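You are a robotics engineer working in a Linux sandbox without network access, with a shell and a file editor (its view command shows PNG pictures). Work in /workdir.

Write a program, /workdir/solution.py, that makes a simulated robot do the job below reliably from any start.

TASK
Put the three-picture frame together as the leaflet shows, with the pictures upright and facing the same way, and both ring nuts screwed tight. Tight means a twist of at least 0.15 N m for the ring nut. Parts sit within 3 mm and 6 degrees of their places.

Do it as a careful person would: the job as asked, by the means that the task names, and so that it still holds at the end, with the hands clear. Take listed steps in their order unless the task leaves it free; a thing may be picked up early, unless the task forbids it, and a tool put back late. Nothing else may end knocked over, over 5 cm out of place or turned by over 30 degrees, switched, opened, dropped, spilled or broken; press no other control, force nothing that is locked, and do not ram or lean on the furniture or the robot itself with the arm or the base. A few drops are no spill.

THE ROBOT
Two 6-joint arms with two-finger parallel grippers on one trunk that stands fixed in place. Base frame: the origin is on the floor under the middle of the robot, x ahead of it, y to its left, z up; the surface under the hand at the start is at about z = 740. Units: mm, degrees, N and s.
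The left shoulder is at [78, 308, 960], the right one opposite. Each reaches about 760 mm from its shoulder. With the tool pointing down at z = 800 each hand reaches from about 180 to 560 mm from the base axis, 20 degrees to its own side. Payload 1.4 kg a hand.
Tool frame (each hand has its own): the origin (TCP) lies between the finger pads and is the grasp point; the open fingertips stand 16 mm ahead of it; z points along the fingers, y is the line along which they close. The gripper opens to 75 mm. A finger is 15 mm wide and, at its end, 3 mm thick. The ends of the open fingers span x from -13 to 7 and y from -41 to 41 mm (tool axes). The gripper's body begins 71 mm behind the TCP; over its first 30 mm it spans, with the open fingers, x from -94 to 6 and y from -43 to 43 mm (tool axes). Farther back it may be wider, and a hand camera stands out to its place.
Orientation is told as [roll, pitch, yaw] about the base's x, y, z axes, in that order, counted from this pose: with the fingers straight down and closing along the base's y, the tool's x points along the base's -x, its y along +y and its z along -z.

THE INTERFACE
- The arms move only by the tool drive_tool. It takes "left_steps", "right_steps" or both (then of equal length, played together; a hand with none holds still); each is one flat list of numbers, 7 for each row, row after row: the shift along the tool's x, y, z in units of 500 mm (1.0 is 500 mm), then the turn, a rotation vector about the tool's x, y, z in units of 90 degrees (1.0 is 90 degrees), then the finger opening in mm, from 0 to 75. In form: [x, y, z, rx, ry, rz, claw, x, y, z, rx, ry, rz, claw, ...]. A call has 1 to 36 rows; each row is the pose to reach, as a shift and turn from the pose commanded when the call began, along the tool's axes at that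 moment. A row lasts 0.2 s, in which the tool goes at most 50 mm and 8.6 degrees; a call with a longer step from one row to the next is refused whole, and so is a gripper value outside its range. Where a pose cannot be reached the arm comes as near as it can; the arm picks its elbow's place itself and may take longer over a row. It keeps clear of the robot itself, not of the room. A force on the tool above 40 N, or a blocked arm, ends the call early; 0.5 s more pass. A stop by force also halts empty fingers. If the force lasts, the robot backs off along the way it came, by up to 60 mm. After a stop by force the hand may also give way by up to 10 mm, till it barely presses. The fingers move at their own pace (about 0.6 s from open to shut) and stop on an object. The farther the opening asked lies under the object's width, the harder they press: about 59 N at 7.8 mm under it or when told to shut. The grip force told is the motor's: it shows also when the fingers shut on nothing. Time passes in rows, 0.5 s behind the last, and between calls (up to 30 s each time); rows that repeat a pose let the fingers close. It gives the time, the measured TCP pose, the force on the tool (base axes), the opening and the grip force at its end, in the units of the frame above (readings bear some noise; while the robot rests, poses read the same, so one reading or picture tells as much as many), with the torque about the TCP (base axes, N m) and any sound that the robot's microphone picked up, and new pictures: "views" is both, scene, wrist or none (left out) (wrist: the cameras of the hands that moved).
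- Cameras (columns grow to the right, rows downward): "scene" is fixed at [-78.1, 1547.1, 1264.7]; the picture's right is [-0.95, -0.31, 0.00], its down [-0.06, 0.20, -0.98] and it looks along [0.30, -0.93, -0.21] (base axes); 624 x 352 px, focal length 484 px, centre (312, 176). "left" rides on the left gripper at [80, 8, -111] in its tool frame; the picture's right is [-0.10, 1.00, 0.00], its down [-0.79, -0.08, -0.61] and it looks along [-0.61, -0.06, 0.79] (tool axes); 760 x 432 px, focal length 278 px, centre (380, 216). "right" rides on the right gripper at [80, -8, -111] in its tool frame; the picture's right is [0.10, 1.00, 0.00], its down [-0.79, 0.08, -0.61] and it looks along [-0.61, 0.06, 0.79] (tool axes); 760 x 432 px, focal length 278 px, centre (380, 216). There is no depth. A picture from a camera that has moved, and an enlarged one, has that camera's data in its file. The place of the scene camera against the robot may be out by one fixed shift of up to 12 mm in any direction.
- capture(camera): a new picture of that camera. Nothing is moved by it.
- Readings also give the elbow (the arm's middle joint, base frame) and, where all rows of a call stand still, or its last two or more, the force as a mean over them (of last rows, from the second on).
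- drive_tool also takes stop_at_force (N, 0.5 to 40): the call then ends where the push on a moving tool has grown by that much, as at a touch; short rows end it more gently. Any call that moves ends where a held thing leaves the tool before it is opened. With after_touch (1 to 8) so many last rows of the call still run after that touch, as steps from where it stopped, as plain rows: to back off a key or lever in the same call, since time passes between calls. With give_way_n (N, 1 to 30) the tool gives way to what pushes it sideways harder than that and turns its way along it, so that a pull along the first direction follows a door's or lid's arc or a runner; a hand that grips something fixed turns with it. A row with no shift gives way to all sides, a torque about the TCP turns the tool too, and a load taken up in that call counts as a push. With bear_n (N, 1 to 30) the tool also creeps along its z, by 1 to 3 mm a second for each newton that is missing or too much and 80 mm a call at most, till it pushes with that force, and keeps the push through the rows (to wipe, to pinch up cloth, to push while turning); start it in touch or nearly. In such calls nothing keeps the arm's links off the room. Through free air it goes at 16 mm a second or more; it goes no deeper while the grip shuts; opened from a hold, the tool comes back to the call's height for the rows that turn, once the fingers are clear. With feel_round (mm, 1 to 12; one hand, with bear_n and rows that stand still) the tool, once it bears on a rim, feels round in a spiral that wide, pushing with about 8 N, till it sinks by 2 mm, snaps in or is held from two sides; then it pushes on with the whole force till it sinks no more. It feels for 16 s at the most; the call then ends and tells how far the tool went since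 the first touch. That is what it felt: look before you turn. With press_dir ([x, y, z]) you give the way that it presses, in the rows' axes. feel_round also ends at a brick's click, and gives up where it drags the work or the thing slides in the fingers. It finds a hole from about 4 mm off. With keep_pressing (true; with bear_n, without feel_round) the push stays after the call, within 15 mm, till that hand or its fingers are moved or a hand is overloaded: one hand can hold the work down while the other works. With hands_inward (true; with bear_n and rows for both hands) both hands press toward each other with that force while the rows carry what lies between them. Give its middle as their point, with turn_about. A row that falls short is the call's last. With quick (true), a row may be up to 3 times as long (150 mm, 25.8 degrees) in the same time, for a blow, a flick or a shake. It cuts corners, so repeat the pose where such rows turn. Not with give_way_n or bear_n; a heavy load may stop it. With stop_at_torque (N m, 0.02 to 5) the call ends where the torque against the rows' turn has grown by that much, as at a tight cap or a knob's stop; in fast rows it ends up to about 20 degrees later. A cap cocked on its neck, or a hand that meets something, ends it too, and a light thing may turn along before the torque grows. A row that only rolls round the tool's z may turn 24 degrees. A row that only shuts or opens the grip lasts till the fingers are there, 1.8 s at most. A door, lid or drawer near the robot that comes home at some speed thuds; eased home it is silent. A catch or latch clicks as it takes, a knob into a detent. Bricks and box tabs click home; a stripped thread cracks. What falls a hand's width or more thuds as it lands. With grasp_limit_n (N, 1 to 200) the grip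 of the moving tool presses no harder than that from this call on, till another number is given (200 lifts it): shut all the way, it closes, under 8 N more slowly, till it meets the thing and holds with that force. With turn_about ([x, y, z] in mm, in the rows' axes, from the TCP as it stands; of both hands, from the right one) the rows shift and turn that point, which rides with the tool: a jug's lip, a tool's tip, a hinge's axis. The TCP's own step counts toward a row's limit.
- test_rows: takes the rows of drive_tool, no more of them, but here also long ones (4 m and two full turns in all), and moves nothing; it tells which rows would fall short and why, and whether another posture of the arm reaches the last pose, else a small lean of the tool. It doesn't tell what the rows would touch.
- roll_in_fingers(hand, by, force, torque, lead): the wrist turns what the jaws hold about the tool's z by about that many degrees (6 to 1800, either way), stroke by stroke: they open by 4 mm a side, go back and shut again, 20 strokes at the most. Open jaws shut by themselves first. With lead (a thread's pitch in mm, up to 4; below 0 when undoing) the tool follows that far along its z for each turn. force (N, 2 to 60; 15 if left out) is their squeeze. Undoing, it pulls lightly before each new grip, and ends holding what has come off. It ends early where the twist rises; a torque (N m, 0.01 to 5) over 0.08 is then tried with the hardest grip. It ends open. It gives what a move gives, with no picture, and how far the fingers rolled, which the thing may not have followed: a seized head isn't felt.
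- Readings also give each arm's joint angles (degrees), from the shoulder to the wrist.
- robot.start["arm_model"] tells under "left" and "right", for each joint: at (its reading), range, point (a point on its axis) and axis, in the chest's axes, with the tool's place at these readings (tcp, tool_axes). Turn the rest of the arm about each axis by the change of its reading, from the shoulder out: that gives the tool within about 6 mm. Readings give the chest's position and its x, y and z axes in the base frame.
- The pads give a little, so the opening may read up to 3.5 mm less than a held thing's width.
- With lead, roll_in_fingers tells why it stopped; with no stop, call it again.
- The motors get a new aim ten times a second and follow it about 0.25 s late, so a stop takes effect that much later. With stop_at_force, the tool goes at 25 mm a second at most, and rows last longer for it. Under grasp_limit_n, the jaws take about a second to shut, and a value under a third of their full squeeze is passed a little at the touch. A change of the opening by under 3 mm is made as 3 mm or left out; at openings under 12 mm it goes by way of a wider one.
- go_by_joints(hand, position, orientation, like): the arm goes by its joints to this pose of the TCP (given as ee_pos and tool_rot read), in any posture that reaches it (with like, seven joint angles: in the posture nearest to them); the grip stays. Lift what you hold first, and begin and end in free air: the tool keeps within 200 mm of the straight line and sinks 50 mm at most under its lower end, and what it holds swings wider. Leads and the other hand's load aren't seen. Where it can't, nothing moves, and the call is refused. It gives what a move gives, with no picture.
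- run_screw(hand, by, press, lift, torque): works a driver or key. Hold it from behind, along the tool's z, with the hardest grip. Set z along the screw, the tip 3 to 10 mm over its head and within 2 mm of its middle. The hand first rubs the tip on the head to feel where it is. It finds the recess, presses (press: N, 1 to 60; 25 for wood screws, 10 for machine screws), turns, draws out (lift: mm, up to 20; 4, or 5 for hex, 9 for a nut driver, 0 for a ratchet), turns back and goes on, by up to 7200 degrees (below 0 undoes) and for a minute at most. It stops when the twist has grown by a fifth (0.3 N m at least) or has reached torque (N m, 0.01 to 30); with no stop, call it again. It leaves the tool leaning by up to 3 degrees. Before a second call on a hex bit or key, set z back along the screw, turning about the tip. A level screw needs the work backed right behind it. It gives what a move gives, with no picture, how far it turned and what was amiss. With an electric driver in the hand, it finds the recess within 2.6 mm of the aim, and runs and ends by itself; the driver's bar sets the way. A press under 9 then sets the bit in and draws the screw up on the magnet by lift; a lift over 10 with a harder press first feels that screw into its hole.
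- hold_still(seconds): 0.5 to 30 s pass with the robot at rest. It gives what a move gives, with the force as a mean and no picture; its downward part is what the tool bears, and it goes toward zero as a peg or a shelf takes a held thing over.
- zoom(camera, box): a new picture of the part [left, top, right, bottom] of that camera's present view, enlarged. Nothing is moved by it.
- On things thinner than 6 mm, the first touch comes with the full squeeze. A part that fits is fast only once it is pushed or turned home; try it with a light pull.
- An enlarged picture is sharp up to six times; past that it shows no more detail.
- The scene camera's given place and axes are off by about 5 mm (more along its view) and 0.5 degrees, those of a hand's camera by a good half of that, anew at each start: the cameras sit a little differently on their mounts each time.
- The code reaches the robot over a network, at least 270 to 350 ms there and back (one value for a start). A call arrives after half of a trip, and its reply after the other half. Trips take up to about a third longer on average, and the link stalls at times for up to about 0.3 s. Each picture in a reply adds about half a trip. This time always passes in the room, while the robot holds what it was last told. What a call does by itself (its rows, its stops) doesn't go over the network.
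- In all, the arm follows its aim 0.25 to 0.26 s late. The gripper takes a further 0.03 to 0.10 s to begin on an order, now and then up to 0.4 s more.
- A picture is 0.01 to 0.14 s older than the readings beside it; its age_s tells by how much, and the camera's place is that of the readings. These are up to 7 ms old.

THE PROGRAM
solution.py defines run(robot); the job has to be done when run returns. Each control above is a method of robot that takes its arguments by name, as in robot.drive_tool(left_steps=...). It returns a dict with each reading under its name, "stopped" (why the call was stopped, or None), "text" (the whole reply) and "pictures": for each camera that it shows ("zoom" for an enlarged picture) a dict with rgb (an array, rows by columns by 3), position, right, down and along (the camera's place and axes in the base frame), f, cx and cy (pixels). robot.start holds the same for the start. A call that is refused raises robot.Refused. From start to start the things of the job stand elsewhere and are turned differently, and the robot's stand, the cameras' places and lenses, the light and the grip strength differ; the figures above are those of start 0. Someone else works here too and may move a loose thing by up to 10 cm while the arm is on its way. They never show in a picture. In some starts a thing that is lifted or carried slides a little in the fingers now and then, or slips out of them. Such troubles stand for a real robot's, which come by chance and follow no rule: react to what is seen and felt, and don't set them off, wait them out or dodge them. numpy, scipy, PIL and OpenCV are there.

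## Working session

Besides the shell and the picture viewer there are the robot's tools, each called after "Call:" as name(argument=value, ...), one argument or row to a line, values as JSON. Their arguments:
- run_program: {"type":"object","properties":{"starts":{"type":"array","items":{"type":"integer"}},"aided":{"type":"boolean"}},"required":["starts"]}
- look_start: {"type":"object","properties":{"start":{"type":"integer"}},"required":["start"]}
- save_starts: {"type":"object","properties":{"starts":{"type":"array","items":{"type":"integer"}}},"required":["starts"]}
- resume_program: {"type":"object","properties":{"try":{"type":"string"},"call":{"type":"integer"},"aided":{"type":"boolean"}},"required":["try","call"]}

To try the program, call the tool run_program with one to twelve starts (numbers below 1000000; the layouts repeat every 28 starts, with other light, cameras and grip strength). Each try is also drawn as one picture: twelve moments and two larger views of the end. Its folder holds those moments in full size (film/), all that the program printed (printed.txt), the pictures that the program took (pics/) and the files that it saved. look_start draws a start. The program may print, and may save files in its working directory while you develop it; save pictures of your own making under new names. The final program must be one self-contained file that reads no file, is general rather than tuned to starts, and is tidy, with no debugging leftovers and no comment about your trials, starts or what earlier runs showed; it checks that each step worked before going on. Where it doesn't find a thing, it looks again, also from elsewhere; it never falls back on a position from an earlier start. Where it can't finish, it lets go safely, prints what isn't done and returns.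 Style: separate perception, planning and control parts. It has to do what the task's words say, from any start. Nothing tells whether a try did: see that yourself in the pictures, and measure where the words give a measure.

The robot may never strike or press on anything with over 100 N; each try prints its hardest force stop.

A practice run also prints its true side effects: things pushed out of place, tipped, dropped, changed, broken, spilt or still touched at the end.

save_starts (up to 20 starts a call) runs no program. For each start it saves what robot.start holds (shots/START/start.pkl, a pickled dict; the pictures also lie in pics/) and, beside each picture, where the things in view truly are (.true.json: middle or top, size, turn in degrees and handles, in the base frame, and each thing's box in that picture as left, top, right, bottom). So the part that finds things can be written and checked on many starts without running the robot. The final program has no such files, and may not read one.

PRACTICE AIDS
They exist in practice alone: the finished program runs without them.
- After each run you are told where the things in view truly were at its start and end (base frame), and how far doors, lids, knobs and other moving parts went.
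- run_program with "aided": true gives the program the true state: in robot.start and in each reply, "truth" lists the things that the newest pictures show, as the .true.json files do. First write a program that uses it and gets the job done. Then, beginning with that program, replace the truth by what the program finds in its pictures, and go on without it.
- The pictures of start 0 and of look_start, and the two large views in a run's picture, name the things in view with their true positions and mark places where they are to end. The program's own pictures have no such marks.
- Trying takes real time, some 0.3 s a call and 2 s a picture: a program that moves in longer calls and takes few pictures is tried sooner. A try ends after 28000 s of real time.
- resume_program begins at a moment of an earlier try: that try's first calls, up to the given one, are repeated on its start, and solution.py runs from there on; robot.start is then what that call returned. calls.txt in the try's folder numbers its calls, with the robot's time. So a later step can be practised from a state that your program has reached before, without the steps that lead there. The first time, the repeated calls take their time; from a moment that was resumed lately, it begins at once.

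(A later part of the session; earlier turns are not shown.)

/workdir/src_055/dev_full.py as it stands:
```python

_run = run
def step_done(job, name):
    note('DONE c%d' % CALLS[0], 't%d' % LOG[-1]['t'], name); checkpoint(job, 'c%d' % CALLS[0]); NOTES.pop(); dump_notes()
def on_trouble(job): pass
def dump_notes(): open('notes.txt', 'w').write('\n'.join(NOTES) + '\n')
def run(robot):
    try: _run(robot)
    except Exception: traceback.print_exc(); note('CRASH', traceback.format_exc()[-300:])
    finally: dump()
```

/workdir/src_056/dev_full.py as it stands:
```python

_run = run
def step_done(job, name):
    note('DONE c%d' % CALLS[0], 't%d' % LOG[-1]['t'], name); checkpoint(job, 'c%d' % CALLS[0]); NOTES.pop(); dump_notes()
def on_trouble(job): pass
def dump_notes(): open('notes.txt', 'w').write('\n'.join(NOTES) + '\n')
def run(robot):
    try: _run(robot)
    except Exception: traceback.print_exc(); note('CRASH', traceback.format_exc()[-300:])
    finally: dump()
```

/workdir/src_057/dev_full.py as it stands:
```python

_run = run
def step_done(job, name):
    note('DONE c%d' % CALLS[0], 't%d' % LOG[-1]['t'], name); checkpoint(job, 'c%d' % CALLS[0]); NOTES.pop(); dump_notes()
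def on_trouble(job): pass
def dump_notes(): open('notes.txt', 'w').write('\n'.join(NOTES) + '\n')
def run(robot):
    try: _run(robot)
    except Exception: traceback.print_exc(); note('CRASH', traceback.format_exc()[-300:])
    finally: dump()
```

```bash
cd /workdir && W=170 ./nt 058_start184 | grep -v 'ORIENT\|  aim\|^R ' | grep -v '^D v.*\(post\|picture\|tray\|leaflet\|head rail\)' | head -50; grep '^  v.*ring nut' runs/058_start184/notes.txt | cut -c1-110 | tail -22
```

```text
== 058_start184
TROUBLE c698 test 
D v39 l ring nut score 0.79  sup [0.80 0.75 0.54] 33 at 619,268 tilt 26 dz 4 true 1
D v93 l ring nut score 0.75  sup [0.67 0.58 0.46] 38 at 616,265 tilt 29 dz 6 true 6
D v94 l ring nut score 0.75  sup [0.76 0.76 0.76] 36 at 616,265 tilt 4 dz 4 true 6
move leaning 132.70 -10.26 0.26 left [447.50 196.27 773.07]
  near [-0.83 0.22 -0.21 -0.71 -1.60 -0.86]
take ring nut left miss [-0.54 0.48 -0.07 -0.03 -0.04 0.03] width 15.40
put down 5 [-1.23 -0.53 -4.86]
put down 9 [-1.52 -0.30 -5.69]
D v102 l ring nut score 0.78  sup [0.92 0.92 0.92] 47 at 451,193 tilt 12 dz 0 true 16
move ring nut 1.01 left lean 105 16.00 [445.76 196.10 756.07] False
  near [-0.91 -0.81 1.67 0.11 -0.30 0.06]
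take ring nut left miss [-1.14 -0.76 -0.21 0.11 -0.35 0.06] width 15.70
put down 5 [-0.37 0.05 0.49]
move ring nut 0.32 left lean 73 24.00 [460.40 7.45 868.39] True
  near [-0.84 0.42 -0.17 -0.17 -0.24 0.26]
take ring nut left miss [-0.90 0.24 -0.16 -0.02 -0.27 -0.13] width 23.20
  view [0.99 -0.07 -0.12] [11.21 266.62 -108.63] q [46.84 21.95 116.57 -15.71 131.49 20.44]
  level [-0.06 0.23 -0.18] [-0.07 -0.14 -0.23 -0.00 -0.03 0.11]
  PECK c777 [-0.14 0.62 -4.68]
  nut at [-0.18 0.15 -4.75 0.90 0.88 0.44]
SETTLED ring nut True [-0.00 -0.09 0.25 0.07 0.47 0.93] ([465.0, 11.0, 887.0], -90.0, 0)
DONE c782 t1683 putting on the left ring nut
  v95 l ring nut z5.3 sup 0.68 36  [-1.82 1.33 -4.04 0.25 2.13 3.54] sd [2.60 1.40 2.80 0.80 0.70 1.50] 0.1s
  v96 l ring nut z6.0 sup 0.67 39  [-0.39 0.00 -1.58 0.71 1.94 5.95] sd [0.60 0.60 1.30 0.70 0.50 1.30] 0.1s
  v97 l ring nut z5.2 sup 0.78 25  [-0.35 -0.16 1.64 11.06 1.18 9.87] sd [2.10 1.30 2.30 5.00 7.90 5.10] 0.2s
  v98 l ring nut z5.0 sup 0.82 25  [-0.27 0.33 0.95 0.58 0.16 0.26] sd [0.50 0.30 1.40 1.00 0.70 1.00] 0.0s
  v103 l ring nut z4.1 sup 0.92 57  [0.20 -0.56 -0.11 0.03 0.16 0.08] sd [1.70 1.30 1.60 0.60 0.70 1.40] 0.2s
  v104 l ring nut z4.4 sup 0.92 59  [-0.10 0.36 0.31 0.07 0.09 -0.26] sd [0.90 0.50 0.70 0.40 0.50 1.00] 0.0s
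  v105 l ring nut z4.0 sup 0.90 31  [-1.33 0.21 0.90 0.09 -0.09 0.00] sd [2.10 1.30 2.30 5.10 7.90 5.00] 0.2s
  v106 l ring nut z4.1 sup 0.92 31  [-0.06 -0.00 -0.03 -0.05 0.03 -0.02] sd [0.80 0.40 0.90 1.10 0.70 1.40] 0.
  v107 l ring nut z4.7 sup 0.92 57  [1.26 -0.46 -0.09 -0.06 -0.33 -0.37] sd [1.70 1.60 1.70 2.40 2.30 2.50] 0.
  v108 l ring nut z3.8 sup 0.91 70  [0.04 0.86 1.05 -0.36 0.26 -0.12] sd [1.40 1.10 1.30 0.50 0.50 1.10] 0.2s
  v109 l ring nut z3.9 sup 0.89 72  [0.32 -0.09 -0.14 -0.15 -0.71 0.06] sd [0.80 0.50 0.50 0.40 0.50 1.10] 0.0
  v110 l ring nut z3.5 sup 0.88 66  [1.22 -0.40 0.90 -0.93 -3.76 3.35] sd [4.30 2.80 2.80 5.00 8.00 5.00] 0.2s
  v117 l ring nut z1.6 sup 0.88 39  [0.80 -0.06 0.10 -0.06 -1.63 -0.28] sd [0.70 0.20 0.30 0.40 1.00 2.60] 0.0
  v120 r ring nut z3.5 sup 0.97 13  [-1.49 0.48 0.68 -0.09 -0.08 0.61] sd [1.30 1.20 0.60 0.50 1.00 2.60] 0.1s
  v123 l ring nut z1.6 sup 0.90 42  [0.97 -0.19 0.10 -0.29 -1.68 -0.14] sd [0.70 0.20 0.30 0.40 1.00 2.60] 0.0
  v126 r ring nut z3.5 sup 0.95 14  [0.18 0.64 -0.54 -0.26 0.29 -0.23] sd [0.50 1.10 0.50 0.50 1.10 2.60] 0.0s
  v129 l ring nut z1.7 sup 0.89 42  [0.56 -0.42 -0.16 -0.84 -1.07 -0.31] sd [0.70 0.20 0.30 0.40 1.10 2.50] 0.
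  v132 r ring nut z3.5 sup 0.93 12  [-0.33 0.16 0.13 -0.21 -0.21 0.17] sd [0.90 1.10 0.60 0.50 1.10 2.60] 0.1s
  v135 l ring nut z4.2 sup 0.93 70  [-0.06 -0.39 0.29 -0.07 0.57 0.16] sd [0.80 0.40 1.00 2.00 2.00 10.00] 0.2
```

```bash
cd /workdir && ./mk.sh src/dev_truth.py src/dev_full.py
```

```text
(no output)
```

Call:
run_program(
  starts=[173,178,181,182,184,144,145,151,156,122],
  aided=true,
)

```text
start 173: the program ran to its end; ended at 1628 s after 814 calls; force stops 0; side effects: none; picture: runs/059_start173/film.png
truly, at the start (base frame, mm): grooved post middle [346.0, 339.0, 788.0], turned -96.0 degrees; grooved post middle [336.0, 250.0, 788.0], turned -96.0 degrees; grooved post middle [415.0, 332.0, 788.0], turned -96.0 degrees; grooved post middle [405.0, 242.0, 788.0], turned -96.0 degrees; small flower picture middle [446.0, -385.0, 780.0], turned -92.0 degrees; small elephant picture middle [346.0, -382.0, 780.0], turned -92.0 degrees; small fish picture middle [546.0, -388.0, 780.0], turned -92.0 degrees; head rail middle [449.0, -287.0, 753.0], turned -2.0 degrees; ring nut middle [540.0, 260.0, 751.0], turned -100.0 degrees; ring nut middle [590.0, 292.0, 754.0], turned 64.0 degrees; foot rail middle [465.0, -30.0, 815.0], turned -90.0 degrees; frame holder middle [465.0, -30.0, 753.0], turned -90.0 degrees; frame post tray middle [439.0, 279.0, 748.0], turned -96.0 degrees; small picture tray middle [448.0, -349.0, 749.0], turned -92.0 degrees
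truly, at the end (base frame, mm): grooved post middle [466.0, 92.0, 810.0], turned 90.0 degrees; grooved post middle [465.0, -70.0, 810.0], turned 90.0 degrees; grooved post middle [465.0, 11.0, 810.0], turned -90.0 degrees; grooved post middle [465.0, -151.0, 810.0], turned 88.0 degrees; small flower picture middle [465.0, 51.0, 812.0], turned -90.0 degrees; small elephant picture middle [465.0, -30.0, 812.0], turned -90.0 degrees; small fish picture middle [465.0, -111.0, 812.0], turned -90.0 degrees; head rail middle [465.0, -30.0, 856.0], turned 90.0 degrees; ring nut middle [464.0, -171.0, 882.0], turned -23.0 degrees; ring nut middle [466.0, 111.0, 882.0], turned 24.0 degrees; small picture tray middle [448.0, -349.0, 749.0], turned -92.0 degrees; frame post tray middle [439.0, 279.0, 748.0], turned -96.0 degrees
The frame is put together.

start 178: the program ran to its end; ended at 1794 s after 895 calls; force stops 0; side effects: none; picture: runs/059_start178/film.png
truly, at the start (base frame, mm): grooved post middle [351.0, 401.0, 788.0], turned -89.0 degrees; grooved post middle [353.0, 311.0, 788.0], turned -89.0 degrees; grooved post middle [421.0, 402.0, 788.0], turned -89.0 degrees; grooved post middle [422.0, 312.0, 788.0], turned -89.0 degrees; small flower picture middle [438.0, -348.0, 780.0], turned -87.0 degrees; small elephant picture middle [338.0, -352.0, 780.0], turned -87.0 degrees; small fish picture middle [538.0, -344.0, 780.0], turned -87.0 degrees; head rail middle [434.0, -250.0, 753.0], turned 3.0 degrees; ring nut middle [562.0, 218.0, 746.0], turned -179.0 degrees; ring nut middle [539.0, 367.0, 751.0], turned -123.0 degrees; foot rail middle [465.0, 20.0, 815.0], turned -90.0 degrees; frame holder middle [465.0, 20.0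, 753.0], turned -90.0 degrees; frame post tray middle [452.0, 353.0, 748.0], turned -89.0 degrees; small picture tray middle [437.0, -312.0, 749.0], turned -87.0 degrees
truly, at the end (base frame, mm): grooved post middle [465.0, -101.0, 810.0], turned 89.0 degrees; grooved post middle [466.0, 142.0, 810.0], turned 90.0 degrees; grooved post middle [465.0, -20.0, 810.0], turned -90.0 degrees; grooved post middle [465.0, 61.0, 810.0], turned -90.0 degrees; small flower picture middle [465.0, 101.0, 812.0], turned -90.0 degrees; small elephant picture middle [465.0, 20.0, 812.0], turned -90.0 degrees; small fish picture middle [465.0, -61.0, 812.0], turned -90.0 degrees; head rail middle [465.0, 21.0, 856.0], turned 90.0 degrees; ring nut middle [466.0, 161.0, 882.0], turned 26.0 degrees; ring nut middle [465.0, -121.0, 882.0], turned 123.0 degrees; frame post tray middle [452.0, 353.0, 748.0], turned -89.0 degrees; small picture tray middle [436.0, -312.0, 749.0], turned -87.0 degrees
The frame is put together.

start 181: the program ran to its end; ended at 1657 s after 848 calls; force stops 0; side effects: none; picture: runs/059_start181/film.png
truly, at the start (base frame, mm): grooved post middle [349.0, 263.0, 788.0], turned -88.0 degrees; grooved post middle [352.0, 173.0, 788.0], turned -88.0 degrees; grooved post middle [419.0, 265.0, 788.0], turned -88.0 degrees; grooved post middle [422.0, 175.0, 788.0], turned -88.0 degrees; small flower picture middle [429.0, -426.0, 780.0], turned -90.0 degrees; small elephant picture middle [329.0, -426.0, 780.0], turned -90.0 degrees; small fish picture middle [529.0, -426.0, 780.0], turned -90.0 degrees; head rail middle [429.0, -328.0, 753.0], turned 0.0 degrees; ring nut middle [527.0, 153.0, 751.0], turned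 -43.0 degrees; ring nut middle [537.0, 216.0, 751.0], turned 41.0 degrees; foot rail middle [465.0, -80.0, 815.0], turned -90.0 degrees; frame holder middle [465.0, -80.0, 753.0], turned -90.0 degrees; frame post tray middle [451.0, 216.0, 748.0], turned -88.0 degrees; small picture tray middle [429.0, -390.0, 749.0], turned -90.0 degrees
truly, at the end (base frame, mm): grooved post middle [465.0, 42.0, 810.0], turned -90.0 degrees; grooved post middle [465.0, -120.0, 810.0], turned 90.0 degrees; grooved post middle [466.0, -39.0, 810.0], turned -90.0 degrees; grooved post middle [465.0, -201.0, 810.0], turned 90.0 degrees; small flower picture middle [465.0, 2.0, 812.0], turned -90.0 degrees; small elephant picture middle [466.0, -79.0, 812.0], turned -90.0 degrees; small fish picture middle [465.0, -160.0, 812.0], turned -90.0 degrees; head rail middle [465.0, -79.0, 856.0], turned 90.0 degrees; ring nut middle [466.0, 61.0, 882.0], turned 37.0 degrees; ring nut middle [464.0, -221.0, 882.0], turned -38.0 degrees; small picture tray middle [429.0, -390.0, 749.0], turned -90.0 degrees; frame post tray middle [451.0, 216.0, 748.0], turned -88.0 degrees
Trouble: the head rail is not where it was.
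The frame is put together.

start 182: the program ran to its end; ended at 1667 s after 883 calls; force stops 0; side effects: none; picture: runs/059_start182/film.png
truly, at the start (base frame, mm): grooved post middle [346.0, 419.0, 788.0], turned -94.0 degrees; grooved post middle [339.0, 329.0, 788.0], turned -94.0 degrees; grooved post middle [416.0, 413.0, 788.0], turned -94.0 degrees; grooved post middle [409.0, 324.0, 788.0], turned -94.0 degrees; small flower picture middle [448.0, -342.0, 780.0], turned -86.0 degrees; small elephant picture middle [348.0, -350.0, 780.0], turned -86.0 degrees; small fish picture middle [548.0, -334.0, 780.0], turned -86.0 degrees; head rail middle [440.0, -244.0, 753.0], turned 4.0 degrees; ring nut middle [514.0, 356.0, 751.0], turned 161.0 degrees; ring nut middle [633.0, 201.0, 746.0], turned 7.0 degrees; frame post tray middle [442.0, 361.0, 748.0], turned -94.0 degrees; small picture tray middle [445.0, -306.0, 749.0], turned -86.0 degrees; foot rail middle [465.0, 20.0, 815.0], turned -90.0 degrees; frame holder middle [465.0, 20.0, 753.0], turned -90.0 degrees
truly, at the end (base frame, mm): grooved post middle [465.0, 60.0, 810.0], turned -90.0 degrees; grooved post middle [465.0, 141.0, 810.0], turned 90.0 degrees; grooved post middle [465.0, -20.0, 810.0], turned -91.0 degrees; grooved post middle [465.0, -101.0, 810.0], turned 89.0 degrees; small flower picture middle [466.0, 101.0, 812.0], turned -90.0 degrees; small elephant picture middle [466.0, 20.0, 812.0], turned -90.0 degrees; small fish picture middle [465.0, -61.0, 812.0], turned -90.0 degrees; head rail middle [465.0, 20.0, 856.0], turned 90.0 degrees; ring nut middle [465.0, -121.0, 882.0], turned -81.0 degrees; ring nut middle [466.0, 161.0,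 882.0], turned -56.0 degrees; frame post tray middle [442.0, 361.0, 748.0], turned -94.0 degrees; small picture tray middle [445.0, -306.0, 749.0], turned -86.0 degrees
Trouble: the left arm was stopped: stopped in row 6 (left hand): the held thing left the tool; the commanded pose is now the measured one.
The frame is put together.

start 184: the program ran to its end; ended at 1124 s after 604 calls; force stops 0; side effects: tf foot tipped; tf nut2 is still touched; picture: runs/059_start184/film.png
truly, at the start (base frame, mm): grooved post middle [343.0, 262.0, 788.0], turned -98.0 degrees; grooved post middle [330.0, 173.0, 788.0], turned -98.0 degrees; grooved post middle [412.0, 252.0, 788.0], turned -98.0 degrees; grooved post middle [399.0, 163.0, 788.0], turned -98.0 degrees; small flower picture middle [446.0, -507.0, 780.0], turned -85.0 degrees; small elephant picture middle [346.0, -516.0, 780.0], turned -85.0 degrees; small fish picture middle [545.0, -498.0, 780.0], turned -85.0 degrees; head rail middle [437.0, -409.0, 753.0], turned 5.0 degrees; ring nut middle [636.0, 195.0, 746.0], turned 2.0 degrees; ring nut middle [519.0, 127.0, 751.0], turned -53.0 degrees; small picture tray middle [442.0, -471.0, 749.0], turned -85.0 degrees; frame post tray middle [434.0, 198.0, 748.0], turned -98.0 degrees
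truly, at the end (base frame, mm): grooved post middle [383.0, 2.0, 765.0], turned -103.0 degrees; grooved post middle [373.0, -80.0, 766.0], turned -102.0 degrees; grooved post middle [337.0, -237.0, 762.0], turned -103.0 degrees; small flower picture middle [362.0, -36.0, 759.0], turned -102.0 degrees; head rail middle [304.0, -105.0, 763.0], turned 76.0 degrees; ring nut middle [636.0, 195.0, 746.0], turned 2.0 degrees; ring nut middle [460.0, -276.0, 906.0], turned 50.0 degrees; foot rail middle [361.0, -118.0, 772.0], turned -102.0 degrees; frame holder middle [465.0, -130.0, 753.0], turned -90.0 degrees; small picture tray middle [442.0, -471.0, 749.0], turned -85.0 degrees; picture frame leaflet middle [749.0, -94.0, 873.0], turned -87.0 degrees; frame post tray middle [434.0, 198.0, 748.0], turned -98.0 degrees
Trouble: the right arm was stopped: stopped in row 2 (right hand): the held thing left the tool; the commanded pose is now the measured one.
Trouble: the ring nut is not seen where it should be.
Trouble: the right arm was stopped: it fell short.
Trouble: the ring nut is not seen where it should be.
Trouble: the right arm was stopped: it fell short.
Trouble: the ring nut is not seen where it should be.
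Trouble: the right arm was stopped: it fell short.
Trouble: the ring nut is not seen where it should be.
Trouble: the right arm was stopped: it fell short.
Trouble: the ring nut is not seen where it should be.
Trouble: the right arm has no clear way.
Trouble: the right arm has no clear way.
Not done: putting on the right ring nut; running down the right ring nut; putting on the left ring nut; tightening the left ring nut; tightening the right ring nut.

start 144: the program ran to its end; ended at 1753 s after 890 calls; force stops 0; side effects: none; picture: runs/059_start144/film.png
truly, at the start (base frame, mm): grooved post middle [377.0, 236.0, 788.0], turned -94.0 degrees; grooved post middle [371.0, 146.0, 788.0], turned -94.0 degrees; grooved post middle [447.0, 231.0, 788.0], turned -94.0 degrees; grooved post middle [441.0, 141.0, 788.0], turned -94.0 degrees; small flower picture middle [471.0, -499.0, 780.0], turned -94.0 degrees; small elephant picture middle [371.0, -492.0, 780.0], turned -94.0 degrees; small fish picture middle [571.0, -506.0, 780.0], turned -94.0 degrees; head rail middle [478.0, -401.0, 753.0], turned -4.0 degrees; ring nut middle [589.0, 130.0, 751.0], turned -65.0 degrees; ring nut middle [572.0, 195.0, 751.0], turned -30.0 degrees; small picture tray middle [473.0, -463.0, 749.0], turned -94.0 degrees; frame post tray middle [473.0, 179.0, 748.0], turned -94.0 degrees
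truly, at the end (base frame, mm): grooved post middle [516.0, -9.0, 810.0], turned -90.0 degrees; grooved post middle [515.0, -251.0, 810.0], turned -90.0 degrees; grooved post middle [516.0, -90.0, 810.0], turned -90.0 degrees; grooved post middle [515.0, -171.0, 810.0], turned -89.0 degrees; small flower picture middle [516.0, -50.0, 812.0], turned -90.0 degrees; small elephant picture middle [515.0, -130.0, 812.0], turned -91.0 degrees; small fish picture middle [515.0, -211.0, 812.0], turned -90.0 degrees; head rail middle [515.0, -130.0, 856.0], turned 90.0 degrees; ring nut middle [516.0, 11.0, 882.0], turned 19.0 degrees; ring nut middle [515.0, -271.0, 882.0], turned -42.0 degrees; small picture tray middle [474.0, -463.0, 749.0], turned -94.0 degrees; frame post tray middle [473.0, 179.0, 748.0], turned -94.0 degrees
The frame is put together.

start 145: the program ran to its end; ended at 1635 s after 837 calls; force stops 0; side effects: none; picture: runs/059_start145/film.png
truly, at the start (base frame, mm): grooved post middle [345.0, 340.0, 788.0], turned -96.0 degrees; grooved post middle [336.0, 250.0, 788.0], turned -96.0 degrees; grooved post middle [415.0, 332.0, 788.0], turned -96.0 degrees; grooved post middle [405.0, 243.0, 788.0], turned -96.0 degrees; small flower picture middle [447.0, -385.0, 780.0], turned -92.0 degrees; small elephant picture middle [347.0, -382.0, 780.0], turned -92.0 degrees; small fish picture middle [547.0, -388.0, 780.0], turned -92.0 degrees; head rail middle [450.0, -287.0, 753.0], turned -2.0 degrees; ring nut middle [539.0, 260.0, 751.0], turned -100.0 degrees; ring nut middle [590.0, 293.0, 754.0], turned 64.0 degrees; small picture tray middle [448.0, -349.0, 749.0], turned -92.0 degrees; frame post tray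 middle [439.0, 279.0, 748.0], turned -96.0 degrees
truly, at the end (base frame, mm): grooved post middle [466.0, 92.0, 810.0], turned 90.0 degrees; grooved post middle [465.0, -70.0, 810.0], turned 90.0 degrees; grooved post middle [466.0, 11.0, 810.0], turned -90.0 degrees; grooved post middle [465.0, -151.0, 810.0], turned 90.0 degrees; small flower picture middle [466.0, 51.0, 812.0], turned -90.0 degrees; small elephant picture middle [466.0, -30.0, 812.0], turned -90.0 degrees; small fish picture middle [465.0, -111.0, 812.0], turned -90.0 degrees; head rail middle [465.0, -29.0, 856.0], turned 90.0 degrees; ring nut middle [465.0, -171.0, 882.0], turned -26.0 degrees; ring nut middle [465.0, 111.0, 882.0], turned 16.0 degrees; small picture tray middle [448.0, -349.0, 749.0], turned -92.0 degrees; frame post tray middle [439.0, 279.0, 748.0], turned -96.0 degrees
Trouble: the left arm was stopped: stopped in row 22 (left hand): the held thing left the tool; the commanded pose is now the measured one.
The frame is put together.

start 151: the program ran to its end; ended at 1616 s after 861 calls; force stops 0; side effects: none; picture: runs/059_start151/film.png
truly, at the start (base frame, mm): grooved post middle [404.0, 319.0, 788.0], turned -89.0 degrees; grooved post middle [406.0, 229.0, 788.0], turned -89.0 degrees; grooved post middle [474.0, 321.0, 788.0], turned -89.0 degrees; grooved post middle [476.0, 231.0, 788.0], turned -89.0 degrees; small flower picture middle [479.0, -392.0, 780.0], turned -84.0 degrees; small elephant picture middle [380.0, -401.0, 780.0], turned -84.0 degrees; small fish picture middle [579.0, -382.0, 780.0], turned -84.0 degrees; head rail middle [470.0, -294.0, 753.0], turned 6.0 degrees; ring nut middle [653.0,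 322.0, 752.0], turned 19.0 degrees; ring nut middle [576.0, 233.0, 763.0], turned -89.0 degrees; foot rail middle [515.0, -30.0, 815.0], turned -90.0 degrees; frame holder middle [515.0, -30.0, 753.0], turned -90.0 degrees; small picture tray middle [476.0, -356.0, 749.0], turned -84.0 degrees; frame post tray middle [505.0, 271.0, 748.0], turned -89.0 degrees
truly, at the end (base frame, mm): grooved post middle [516.0, 91.0, 810.0], turned -90.0 degrees; grooved post middle [515.0, -152.0, 810.0], turned 90.0 degrees; grooved post middle [515.0, 10.0, 810.0], turned -90.0 degrees; grooved post middle [515.0, -71.0, 810.0], turned -91.0 degrees; small flower picture middle [516.0, 50.0, 812.0], turned -90.0 degrees; small elephant picture middle [516.0, -30.0, 812.0], turned -90.0 degrees; small fish picture middle [515.0, -111.0, 812.0], turned -90.0 degrees; head rail middle [515.0, -30.0, 856.0], turned 90.0 degrees; ring nut middle [516.0, 111.0, 882.0], turned 18.0 degrees; ring nut middle [515.0, -171.0, 882.0], turned 108.0 degrees; small picture tray middle [476.0, -356.0, 749.0], turned -84.0 degrees; frame post tray middle [505.0, 271.0, 748.0], turned -89.0 degrees
The frame is put together.

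start 156: the program ran to its end; ended at 1892 s after 930 calls; force stops 0; side effects: none; picture: runs/059_start156/film.png
truly, at the start (base frame, mm): grooved post middle [343.0, 262.0, 788.0], turned -99.0 degrees; grooved post middle [330.0, 173.0, 788.0], turned -99.0 degrees; grooved post middle [412.0, 252.0, 788.0], turned -99.0 degrees; grooved post middle [399.0, 163.0, 788.0], turned -99.0 degrees; small flower picture middle [445.0, -507.0, 780.0], turned -85.0 degrees; small elephant picture middle [346.0, -516.0, 780.0], turned -85.0 degrees; small fish picture middle [545.0, -498.0, 780.0], turned -85.0 degrees; head rail middle [437.0, -410.0, 753.0], turned 5.0 degrees; ring nut middle [636.0, 195.0, 746.0], turned 2.0 degrees; ring nut middle [519.0, 127.0, 751.0], turned -53.0 degrees; foot rail middle [465.0, -130.0, 815.0], turned -90.0 degrees; frame holder middle [465.0, -130.0, 753.0], turned -90.0 degrees; small picture tray middle [442.0, -471.0, 749.0], turned -85.0 degrees; frame post tray middle [434.0, 198.0, 748.0], turned -99.0 degrees
truly, at the end (base frame, mm): grooved post middle [465.0, -8.0, 810.0], turned -90.0 degrees; grooved post middle [465.0, -170.0, 810.0], turned -90.0 degrees; grooved post middle [465.0, -89.0, 810.0], turned -90.0 degrees; grooved post middle [465.0, -251.0, 810.0], turned -90.0 degrees; small flower picture middle [466.0, -49.0, 812.0], turned -90.0 degrees; small elephant picture middle [465.0, -129.0, 812.0], turned -90.0 degrees; small fish picture middle [465.0, -210.0, 812.0], turned -90.0 degrees; head rail middle [465.0, -130.0, 856.0], turned 90.0 degrees; ring nut middle [466.0, 11.0, 882.0], turned -165.0 degrees; ring nut middle [465.0, -271.0, 882.0], turned -72.0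 degrees; small picture tray middle [442.0, -471.0, 749.0], turned -85.0 degrees; frame post tray middle [434.0, 198.0, 748.0], turned -99.0 degrees; foot rail middle [465.0, -130.0, 815.0], turned -90.0 degrees; frame holder middle [465.0, -130.0, 753.0], turned -90.0 degrees
Trouble: the right arm was stopped: stopped in row 3 (right hand): the held thing left the tool; the commanded pose is now the measured one.
The frame is put together.

start 122: the program ran to its end; ended at 2227 s after 1054 calls; force stops 0; side effects: tf foot tipped; picture: runs/059_start122/film.png
truly, at the start (base frame, mm): grooved post middle [351.0, 401.0, 788.0], turned -89.0 degrees; grooved post middle [352.0, 311.0, 788.0], turned -89.0 degrees; grooved post middle [421.0, 402.0, 788.0], turned -89.0 degrees; grooved post middle [422.0, 312.0, 788.0], turned -89.0 degrees; small flower picture middle [438.0, -348.0, 780.0], turned -87.0 degrees; small elephant picture middle [338.0, -352.0, 780.0], turned -87.0 degrees; small fish picture middle [538.0, -343.0, 780.0], turned -87.0 degrees; head rail middle [434.0, -250.0, 753.0], turned 3.0 degrees; ring nut middle [562.0, 218.0, 746.0], turned -179.0 degrees; ring nut middle [539.0, 367.0, 751.0], turned -123.0 degrees; foot rail middle [465.0, 20.0, 815.0], turned -90.0 degrees; frame holder middle [465.0, 20.0, 753.0], turned -90.0 degrees; small picture tray middle [437.0, -312.0, 749.0], turned -87.0 degrees; frame post tray middle [452.0, 353.0, 748.0], turned -89.0 degrees
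truly, at the end (base frame, mm): grooved post middle [372.0, -19.0, 758.0], turned 90.0 degrees; grooved post middle [372.0, 224.0, 767.0], turned 90.0 degrees; grooved post middle [372.0, 62.0, 761.0], turned -90.0 degrees; grooved post middle [372.0, 143.0, 764.0], turned -90.0 degrees; small flower picture middle [370.0, 184.0, 765.0], turned -90.0 degrees; small elephant picture middle [370.0, 103.0, 762.0], turned -90.0 degrees; small fish picture middle [370.0, 21.0, 759.0], turned -90.0 degrees; head rail middle [325.0, 102.0, 763.0], turned 90.0 degrees; ring nut middle [562.0, 218.0, 746.0], turned -179.0 degrees; ring nut middle [555.0, -68.0, 746.0], turned -146.0 degrees; frame post tray middle [452.0, 358.0, 748.0], turned -90.0 degrees; small picture tray middle [437.0, -312.0, 749.0], turned -87.0 degrees; foot rail middle [367.0, 102.0, 763.0], turned -90.0 degrees
Trouble: the left arm was stopped: stopped in row 4 (left hand): the held thing left the tool; the commanded pose is now the measured one.
Trouble: the ring nut has not settled in its place.
Trouble: the ring nut is not seen where it should be.
Trouble: the ring nut is not seen where it should be.
Trouble: no ring nut is to be seen.
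Trouble: no ring nut is to be seen.
Trouble: no ring nut is to be seen.
Trouble: no ring nut is to be seen.
Trouble: no ring nut is to be seen.
Trouble: the head rail is not where it was.
Not done: putting on the right ring nut; running down the right ring nut; putting on the left ring nut; tightening the left ring nut; tightening the right ring nut.
```

```bash
cd /workdir && for s in 184 122; do W=175 ./nt 059_start$s | awk '/DONE.*the head rail/{f=1} f' | grep -v 'ORIENT\|  aim\|^R \|   drag' | grep -v '^D v.*\(post\|picture\|tray\|leaflet\|head rail\|LOST\)' | head -48; done
```

```text
DONE c426 t774 the head rail
D v454 l ring nut score 0.61  sup [0.83 0.83 0.65] 48 at 514,118 tilt 1 dz 1 true 10
move ring nut 1.16 left lean 75 16.00 [359.09 -134.60 751.43] False
  near [0.84 -1.37 -0.89 0.06 -0.02 -0.08]
take ring nut left miss [1.50 0.58 0.44 -0.22 -0.20 -0.07] width 15.70
put down 5 [0.59 -1.36 -0.94]
move ring nut 0.41 right lean 73 24.00 [462.58 -276.93 868.07] True
  near [-0.06 0.20 -0.55 0.31 -0.46 0.57]
take ring nut right miss [-1.44 -0.38 -0.99 0.12 -0.16 -0.10] width 22.60
  view [0.57 0.82 -0.07] [94.80 -196.64 -74.88] q [-17.85 7.35 132.37 -8.19 28.00 -37.94]
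  level [0.21 -0.06 -0.20] [0.06 -0.01 -0.44 0.29 0.06 -0.23]
STOP 469 stopped in row 2 (right hand): the held thing left the tool; the commanded pose is now the measured one
TROUBLE c470 the right arm was stopped: stopped in row 2 (right hand): the held thing left the tool; the commanded pose is now the measured one 
  view [0.56 0.82 -0.07] [88.06 -199.41 -76.90] q [-18.53 9.33 127.15 5.50 29.00 -45.70]
  level [-0.33 1.08 -0.76] [-0.06 -0.39 -0.01 -0.60 -0.87 0.51]
  level [0.11 0.43 -0.71] [0.04 -0.33 -0.19 -0.45 -1.16 0.19]
  level [0.05 0.85 -0.19] [0.13 -0.29 -0.41 -0.46 -1.57 0.25]
  PECK c516 [2.58 1.41 6.19]
TROUBLE c520 the ring nut is not seen where it should be 
TROUBLE c532 the right arm was stopped: it fell short 
TROUBLE c535 the ring nut is not seen where it should be 
ROUTE short 18.52
TROUBLE c541 the right arm was stopped: it fell short 
  view [0.62 0.78 0.08] [86.93 -201.86 -79.28] q [-19.97 10.25 139.87 -30.67 23.78 -24.21]
  level [0.26 0.00 0.13] [-0.05 -0.05 -0.14 -0.20 -0.21 -0.16]
TROUBLE c553 the ring nut is not seen where it should be 
TROUBLE c564 the right arm was stopped: it fell short 
  view [0.62 0.78 0.12] [86.27 -202.60 -77.54] q [-20.40 11.84 142.61 -40.71 22.50 -19.92]
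  level [0.46 0.22 -0.32] [-0.13 -0.03 -0.02 -0.47 -0.39 -0.06]
TROUBLE c576 the ring nut is not seen where it should be 
TROUBLE c588 the right arm was stopped: it fell short 
  view [0.61 0.78 0.14] [86.29 -201.56 -77.28] q [-20.59 13.23 143.18 -45.70 21.60 -16.76]
  level [0.08 -0.05 -0.15] [-0.09 -0.23 -0.17 0.05 -0.24 -0.38]
TROUBLE c600 the ring nut is not seen where it should be 
ROUTE short 83.11
ROUTE short 76.42
ROUTE short 73.66
ROUTE short 76.43
DONE c396 t688 the head rail
D v458 l ring nut score 0.70  sup [0.86 0.86 0.86] 51 at 550,361 tilt 3 dz 2 true 13
move ring nut 0.98 left lean 90 16.00 [362.61 18.61 751.14] False
  near [1.16 0.08 -0.54 -0.23 -0.51 -0.05]
take ring nut left miss [1.45 0.08 -1.02 0.20 -0.21 0.32] width 15.60
put down 5 [-0.92 -0.05 -0.73]
move ring nut 0.30 left lean 73 24.00 [467.58 -122.93 867.78] True
  near [1.21 -0.43 0.29 0.35 -0.19 -0.25]
take ring nut left miss [-0.88 -0.32 -0.08 0.11 -0.28 0.08] width 23.30
STOP 424 stopped in row 4 (left hand): the held thing left the tool; the commanded pose is now the measured one
TROUBLE c425 the left arm was stopped: stopped in row 4 (left hand): the held thing left the tool; the commanded pose is now the measured one 
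D v505 l ring nut score 0.67  sup [0.86 0.85 0.85] 43 at 346,7 tilt 11 dz -7 true 9
D v506 l ring nut score 0.66  sup [0.84 0.84 0.83] 36 at 562,211 tilt 0 dz -7 true 7
D v561 l ring nut score 0.61  sup [0.84 0.84 0.84] 48 at 346,7 tilt 11 dz -6 true 9
move ring nut 0.68 left lean 73 24.00 [468.00 -122.91 867.81] True
  near [1.54 -1.22 -1.80 -0.04 0.46 0.46]
take ring nut left miss [-2.01 1.14 0.10 -0.31 0.22 0.29] width 22.80
  view [0.99 0.14 -0.01] [76.53 271.36 -60.65] q [59.05 50.78 66.16 22.46 151.16 42.99]
  level [-0.08 0.03 0.12] [0.04 0.14 -0.61 0.19 0.15 -0.10]
  level [-0.53 0.04 -0.20] [-0.02 0.04 -0.59 0.42 0.31 -0.21]
  level [-0.33 -0.18 -0.04] [-0.01 -0.06 -0.38 -0.22 0.28 -0.19]
  PECK c490 [0.75 0.76 -2.50]
  nut at [0.41 0.50 -2.42 0.32 1.99 0.07]
  nut at [0.22 0.32 -4.56 0.36 1.47 0.08]
SETTLED ring nut 0.00 [0.00 0.00 0.00 0.00 0.00 0.00] ([465.0, -121.0, 887.0], 12.0, 0)
SETTLED ring nut 0.00 [0.00 0.00 0.00 0.00 0.00 0.00] ([465.0, -121.0, 887.0], 12.0, 0)
SETTLED ring nut 0.00 [0.00 0.00 0.00 0.00 0.00 0.00] ([465.0, -121.0, 887.0], 12.0, 0)
SETTLED ring nut 0.00 [0.00 0.00 0.00 0.00 0.00 0.00] ([465.0, -121.0, 887.0], 12.0, 0)
TROUBLE c508 the ring nut has not settled in its place 
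SETTLED ring nut 0.00 [0.00 0.00 0.00 0.00 0.00 0.00] ([465.0, -121.0, 887.0], 12.0, 0)
SETTLED ring nut 0.00 [0.00 0.00 0.00 0.00 0.00 0.00] ([465.0, -121.0, 887.0], 12.0, 0)
SETTLED ring nut 0.00 [0.00 0.00 0.00 0.00 0.00 0.00] ([465.0, -121.0, 887.0], 12.0, 0)
D v696 l ring nut score 0.62  sup [0.83 0.82 0.82] 35 at 559,220 tilt 1 dz -7 true 4
D v711 l ring nut score 0.32  sup [0.60 0.59 0.52] 28 at 625,316 tilt 29 dz 2 true 117
D v716 l ring nut score 0.34  sup [0.75 0.73 0.56] 26 at 628,313 tilt 35 dz -1 true 116
D v717 l ring nut score 0.34  sup [0.59 0.53 0.51] 36 at 628,313 tilt 38 dz 6 true 116
D v718 l ring nut score 0.33  sup [0.69 0.48 0.48] 24 at 631,340 tilt 35 dz -0 true 140
D v719 l ring nut score 0.33  sup [0.58 0.50 0.47] 34 at 631,340 tilt 41 dz 4 true 140
D v722 l ring nut score 0.27  sup [0.74 0.40 0.25] 24 at 625,292 tilt 36 dz -0 true 97
D v776 l ring nut score 0.64  sup [0.85 0.85 0.85] 51 at 472,-121 tilt 3 dz 4 true 7
D v781 r ring nut score 0.63  sup [0.78 0.77 0.77] 48 at 469,-122 tilt 1 dz 4 true 4
move ring nut 0.21 right lean 20 16.00 [468.87 -122.41 867.75] True
  near [-0.07 -0.74 -1.60 0.09 0.32 0.15]
take ring nut right miss [-0.96 -0.42 0.05 0.05 0.06 -0.07] width 14.60
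  view [0.67 0.21 -0.71] [63.32 -261.40 -98.11] q [22.82 32.32 78.59 52.91 93.23 13.47]
  level [-0.17 1.59 -0.20] [0.17 -0.22 -0.15 -0.41 -0.99 0.66]
  PECK c605 [1.75 0.35 5.74]
  nut at [3.52 -2.63 5.57 -0.13 1.16 -1.80]
```

```bash
cd /workdir && awk '/PECK c490/{f=1} f' runs/059_start122/notes.txt | cut -c1-135 | head -62
```

```text
  PECK c490 [0.75 0.76 -2.50]
  v617 l foot rail z1.8 sup 0.91 8  [-0.31 0.05 -0.18 -0.10 0.00 -0.03] sd [1.50 1.10 1.00 0.20 0.40 0.30] 0.1s
  v618 l head rail z1.8 sup 0.72 49  [0.46 0.11 -0.34 0.18 0.54 -0.00] sd [1.40 0.30 1.00 0.20 0.40 0.30] 0.2s
  v619 l ring nut z1.8 sup 0.86 42  [-1.21 -0.34 -0.14 -0.48 1.34 -1.93] sd [0.70 0.20 0.30 0.50 1.00 2.30] 0.0s
  v620 r foot rail z3.5 sup 0.73 15  [0.24 0.12 -0.01 -0.00 0.03 0.04] sd [0.50 1.20 0.30 0.10 0.30 0.10] 0.1s
  v621 r head rail z3.5 sup 0.76 40  [-0.33 -0.71 -0.08 -0.08 -0.34 -0.00] sd [0.40 1.10 0.30 0.10 0.30 0.10] 0.0s
  v622 r ring nut z3.5 sup 0.79 13  [-0.83 0.25 -0.17 -0.32 3.58 0.91] sd [1.00 1.10 0.40 0.50 1.00 2.30] 0.0s
  nut at [0.41 0.50 -2.42 0.32 1.99 0.07]
  v623 l foot rail z1.8 sup 0.95 8  [-0.42 -0.47 0.17 0.09 0.11 0.00] sd [1.60 1.20 1.00 0.20 0.40 0.40] 0.1s
  v624 l head rail z1.8 sup 0.70 45  [-1.16 -0.06 -0.04 0.10 -0.76 -0.11] sd [1.50 0.30 1.00 0.20 0.40 0.40] 0.2s
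  v625 l ring nut z1.8 sup 0.82 30  [-0.07 -0.47 -1.63 -0.44 0.42 -0.51] sd [0.80 0.20 0.30 0.50 1.10 2.20] 0.0s
  v626 r foot rail z3.5 sup 0.72 15  [0.82 -0.26 0.00 0.02 0.33 0.03] sd [0.40 1.20 0.30 0.10 0.30 0.10] 0.2s
  v627 r head rail z3.5 sup 0.76 42  [-1.02 -0.79 0.11 -0.07 -1.10 -0.12] sd [0.40 1.10 0.30 0.10 0.30 0.10] 0.1s
  v628 r ring nut z3.5 sup 0.83 16  [2.17 1.55 -0.82 -0.31 -0.02 -0.09] sd [1.00 1.10 0.40 0.50 1.10 2.30] 0.0s
  nut at [0.22 0.32 -4.56 0.36 1.47 0.08]
  v629 l foot rail z4.4 sup 0.00 0 LOST [0.00 0.00 0.00 0.00 0.00 0.00] sd [1.30 0.70 0.80 0.20 0.30 0.30] 0.0s
  v630 l head rail z4.4 sup 0.95 21  [-0.54 -0.26 -0.51 0.10 1.06 -0.35] sd [1.20 0.60 0.80 0.20 0.30 0.30] 0.1s
  v631 l ring nut z4.4 sup 0.44 71 LOST [-1.59 -0.23 0.10 -0.86 2.15 -10.68] sd [0.80 0.30 1.00 2.00 2.00 10.00] 0.2s
SETTLED ring nut 0.00 [0.00 0.00 0.00 0.00 0.00 0.00] ([465.0, -121.0, 887.0], 12.0, 0)
  v632 l foot rail z1.0 sup 0.77 42  [-1.35 -0.92 0.62 -0.07 0.42 -0.06] sd [1.40 1.30 1.10 0.20 0.30 0.30] 0.2s
  v633 l foot rail z5.5 sup 0.00 0 LOST [0.00 0.00 0.00 0.00 0.00 0.00] sd [0.60 0.50 0.90 0.20 0.20 0.20] 0.0s
  v634 l head rail z5.5 sup 0.97 30  [0.39 0.26 0.04 -0.12 0.21 0.02] sd [0.70 0.50 0.90 0.20 0.30 0.20] 0.0s
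  v635 l ring nut z5.5 sup 0.52 57 LOST [-1.74 -0.06 0.87 -0.03 2.67 -6.62] sd [0.70 0.30 1.20 2.00 2.00 10.00] 0.2s
SETTLED ring nut 0.00 [0.00 0.00 0.00 0.00 0.00 0.00] ([465.0, -121.0, 887.0], 12.0, 0)
  v636 l foot rail z1.0 sup 0.83 37  [-1.54 -0.33 -0.09 -0.03 0.33 0.12] sd [1.30 1.20 1.10 0.20 0.30 0.20] 0.1s
  v637 l foot rail z5.7 sup 0.00 0 LOST [0.00 0.00 0.00 0.00 0.00 0.00] sd [0.70 0.50 0.90 0.20 0.20 0.20] 0.0s
  v638 l head rail z5.7 sup 0.90 22  [0.24 0.15 0.28 0.02 0.19 0.03] sd [0.80 0.50 0.90 0.20 0.30 0.20] 0.0s
  v639 l ring nut z5.7 sup 0.50 60 LOST [0.12 -0.47 0.03 -2.56 -3.72 -6.36] sd [0.70 0.50 1.20 2.00 2.00 10.00] 0.2s
SETTLED ring nut 0.00 [0.00 0.00 0.00 0.00 0.00 0.00] ([465.0, -121.0, 887.0], 12.0, 0)
  v640 l foot rail z1.0 sup 0.88 26  [-0.71 0.15 -0.11 0.00 0.14 0.07] sd [1.20 1.20 1.10 0.20 0.30 0.20] 0.1s
  v641 l foot rail z5.4 sup 0.00 0 LOST [0.00 0.00 0.00 0.00 0.00 0.00] sd [0.80 0.50 0.80 0.20 0.20 0.20] 0.0s
  v642 l head rail z5.4 sup 0.85 21  [0.05 0.03 0.42 -0.05 0.24 0.11] sd [0.80 0.40 0.80 0.20 0.20 0.20] 0.0s
  v643 l ring nut z5.4 sup 0.47 60 LOST [-1.53 0.08 0.51 0.36 0.45 0.87] sd [0.80 0.30 1.10 2.00 2.00 10.00] 0.2s
SETTLED ring nut 0.00 [0.00 0.00 0.00 0.00 0.00 0.00] ([465.0, -121.0, 887.0], 12.0, 0)
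TROUBLE c508 the ring nut has not settled in its place 
  v644 l foot rail z1.0 sup 0.83 41  [-2.58 -0.08 1.54 -0.09 0.20 -0.01] sd [3.00 3.10 2.50 0.50 0.40 0.40] 0.2s
  v645 l foot rail z5.5 sup 0.00 0 LOST [0.00 0.00 0.00 0.00 0.00 0.00] sd [0.70 0.40 0.90 0.20 0.30 0.20] 0.0s
  v646 l head rail z5.5 sup 0.73 17  [-0.53 0.05 -0.80 -0.20 0.15 0.07] sd [0.80 0.50 0.90 0.20 0.30 0.20] 0.2s
  v647 l ring nut z5.5 sup 0.51 56 LOST [-0.65 0.12 0.15 0.22 -0.89 0.49] sd [1.00 0.30 1.30 2.00 2.00 10.00] 0.2s
SETTLED ring nut 0.00 [0.00 0.00 0.00 0.00 0.00 0.00] ([465.0, -121.0, 887.0], 12.0, 0)
  v648 l foot rail z1.0 sup 0.92 34  [-0.12 -0.21 0.20 -0.07 0.17 0.00] sd [0.60 0.30 0.70 0.20 0.30 0.20] 0.0s
  v649 l foot rail z5.6 sup 0.00 0 LOST [0.00 0.00 0.00 0.00 0.00 0.00] sd [0.50 0.30 0.70 0.20 0.20 0.20] 0.0s
  v650 l head rail z5.6 sup 0.96 19  [-0.41 0.03 -0.30 -0.03 0.06 0.10] sd [0.70 0.30 0.70 0.20 0.30 0.20] 0.0s
  v651 l ring nut z5.6 sup 0.51 56 LOST [0.00 0.15 0.22 0.14 -4.70 5.47] sd [0.80 0.30 1.20 2.00 2.00 10.00] 0.2s
SETTLED ring nut 0.00 [0.00 0.00 0.00 0.00 0.00 0.00] ([465.0, -121.0, 887.0], 12.0, 0)
  v652 l foot rail z1.0 sup 0.98 34  [0.24 0.10 -0.02 -0.01 0.19 0.00] sd [0.50 0.30 0.60 0.20 0.20 0.20] 0.0s
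  v653 l foot rail z5.6 sup 0.00 0 LOST [0.00 0.00 0.00 0.00 0.00 0.00] sd [0.50 0.30 0.60 0.10 0.20 0.20] 0.0s
  v654 l head rail z5.6 sup 0.96 18  [-0.46 -0.17 -0.29 -0.04 0.04 0.08] sd [0.60 0.20 0.50 0.10 0.20 0.20] 0.0s
  v655 l ring nut z5.6 sup 0.49 54 LOST [0.01 0.26 0.23 -0.24 -4.76 3.58] sd [0.80 0.30 1.20 2.00 2.00 10.00] 0.2s
SETTLED ring nut 0.00 [0.00 0.00 0.00 0.00 0.00 0.00] ([465.0, -121.0, 887.0], 12.0, 0)
  v656 l head rail z1.0 sup 0.94 63  [0.19 -0.86 -0.14 -0.01 -0.05 0.01] sd [1.70 1.60 1.40 0.30 0.30 0.30] 0.2s
  v657 l foot rail z1.0 sup 0.97 33  [0.06 0.13 0.82 -0.02 -0.20 -0.06] sd [1.00 0.70 0.90 0.20 0.30 0.20] 0.1s
  v658 l post z1.0 sup 0.96 5 LOST [-0.16 -0.39 0.15 0.02 -0.01 0.28] sd [0.80 0.60 0.90 0.30 0.40 0.70] 0.1s
  v659 l post z1.0 sup 0.98 6 LOST [-0.73 -0.29 0.63 -0.05 -0.07 -0.24] sd [0.90 0.60 0.90 0.30 0.40 0.60] 0.0s
  v660 l post z1.0 sup 0.96 6 LOST [-0.02 0.36 0.06 -0.07 0.01 -0.35] sd [0.70 0.60 0.80 0.30 0.60 0.70] 0.0s
  v661 l post z1.0 sup 0.97 6 LOST [0.07 -0.15 0.06 0.01 -0.03 0.30] sd [0.80 0.50 0.80 0.30 0.50 0.80] 0.0s
ORIENT left False 0 0.94/63 0.97/33 0.96/5 0.98/6 0.96/6 0.97/6 tilt 0.5
  v662 l head rail z1.0 sup 0.96 53  [-8.56 -0.51 -1.80 -0.06 -5.70 0.04] sd [3.80 1.70 1.70 0.40 2.50 0.40] 0.1s
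  v663 l foot rail z1.0 sup 0.97 33  [1.27 0.08 -0.09 0.03 -0.42 -0.04] sd [1.80 0.70 1.10 0.30 1.00 0.30] 0.1s
  v664 l post z1.0 sup 0.96 4 LOST [0.13 -0.04 -0.16 0.03 0.05 0.28] sd [0.80 0.60 1.00 0.40 0.50 0.70] 0.0s
  v665 l post z1.0 sup 0.98 5 LOST [-0.30 -0.09 0.23 -0.08 0.02 -0.23] sd [0.90 0.60 1.10 0.30 0.50 0.60] 0.0s
  v666 l post z1.0 sup 0.96 6 LOST [0.14 0.26 -0.16 -0.14 0.06 -0.42] sd [0.80 0.60 1.00 0.30 0.70 0.70] 0.0s
```

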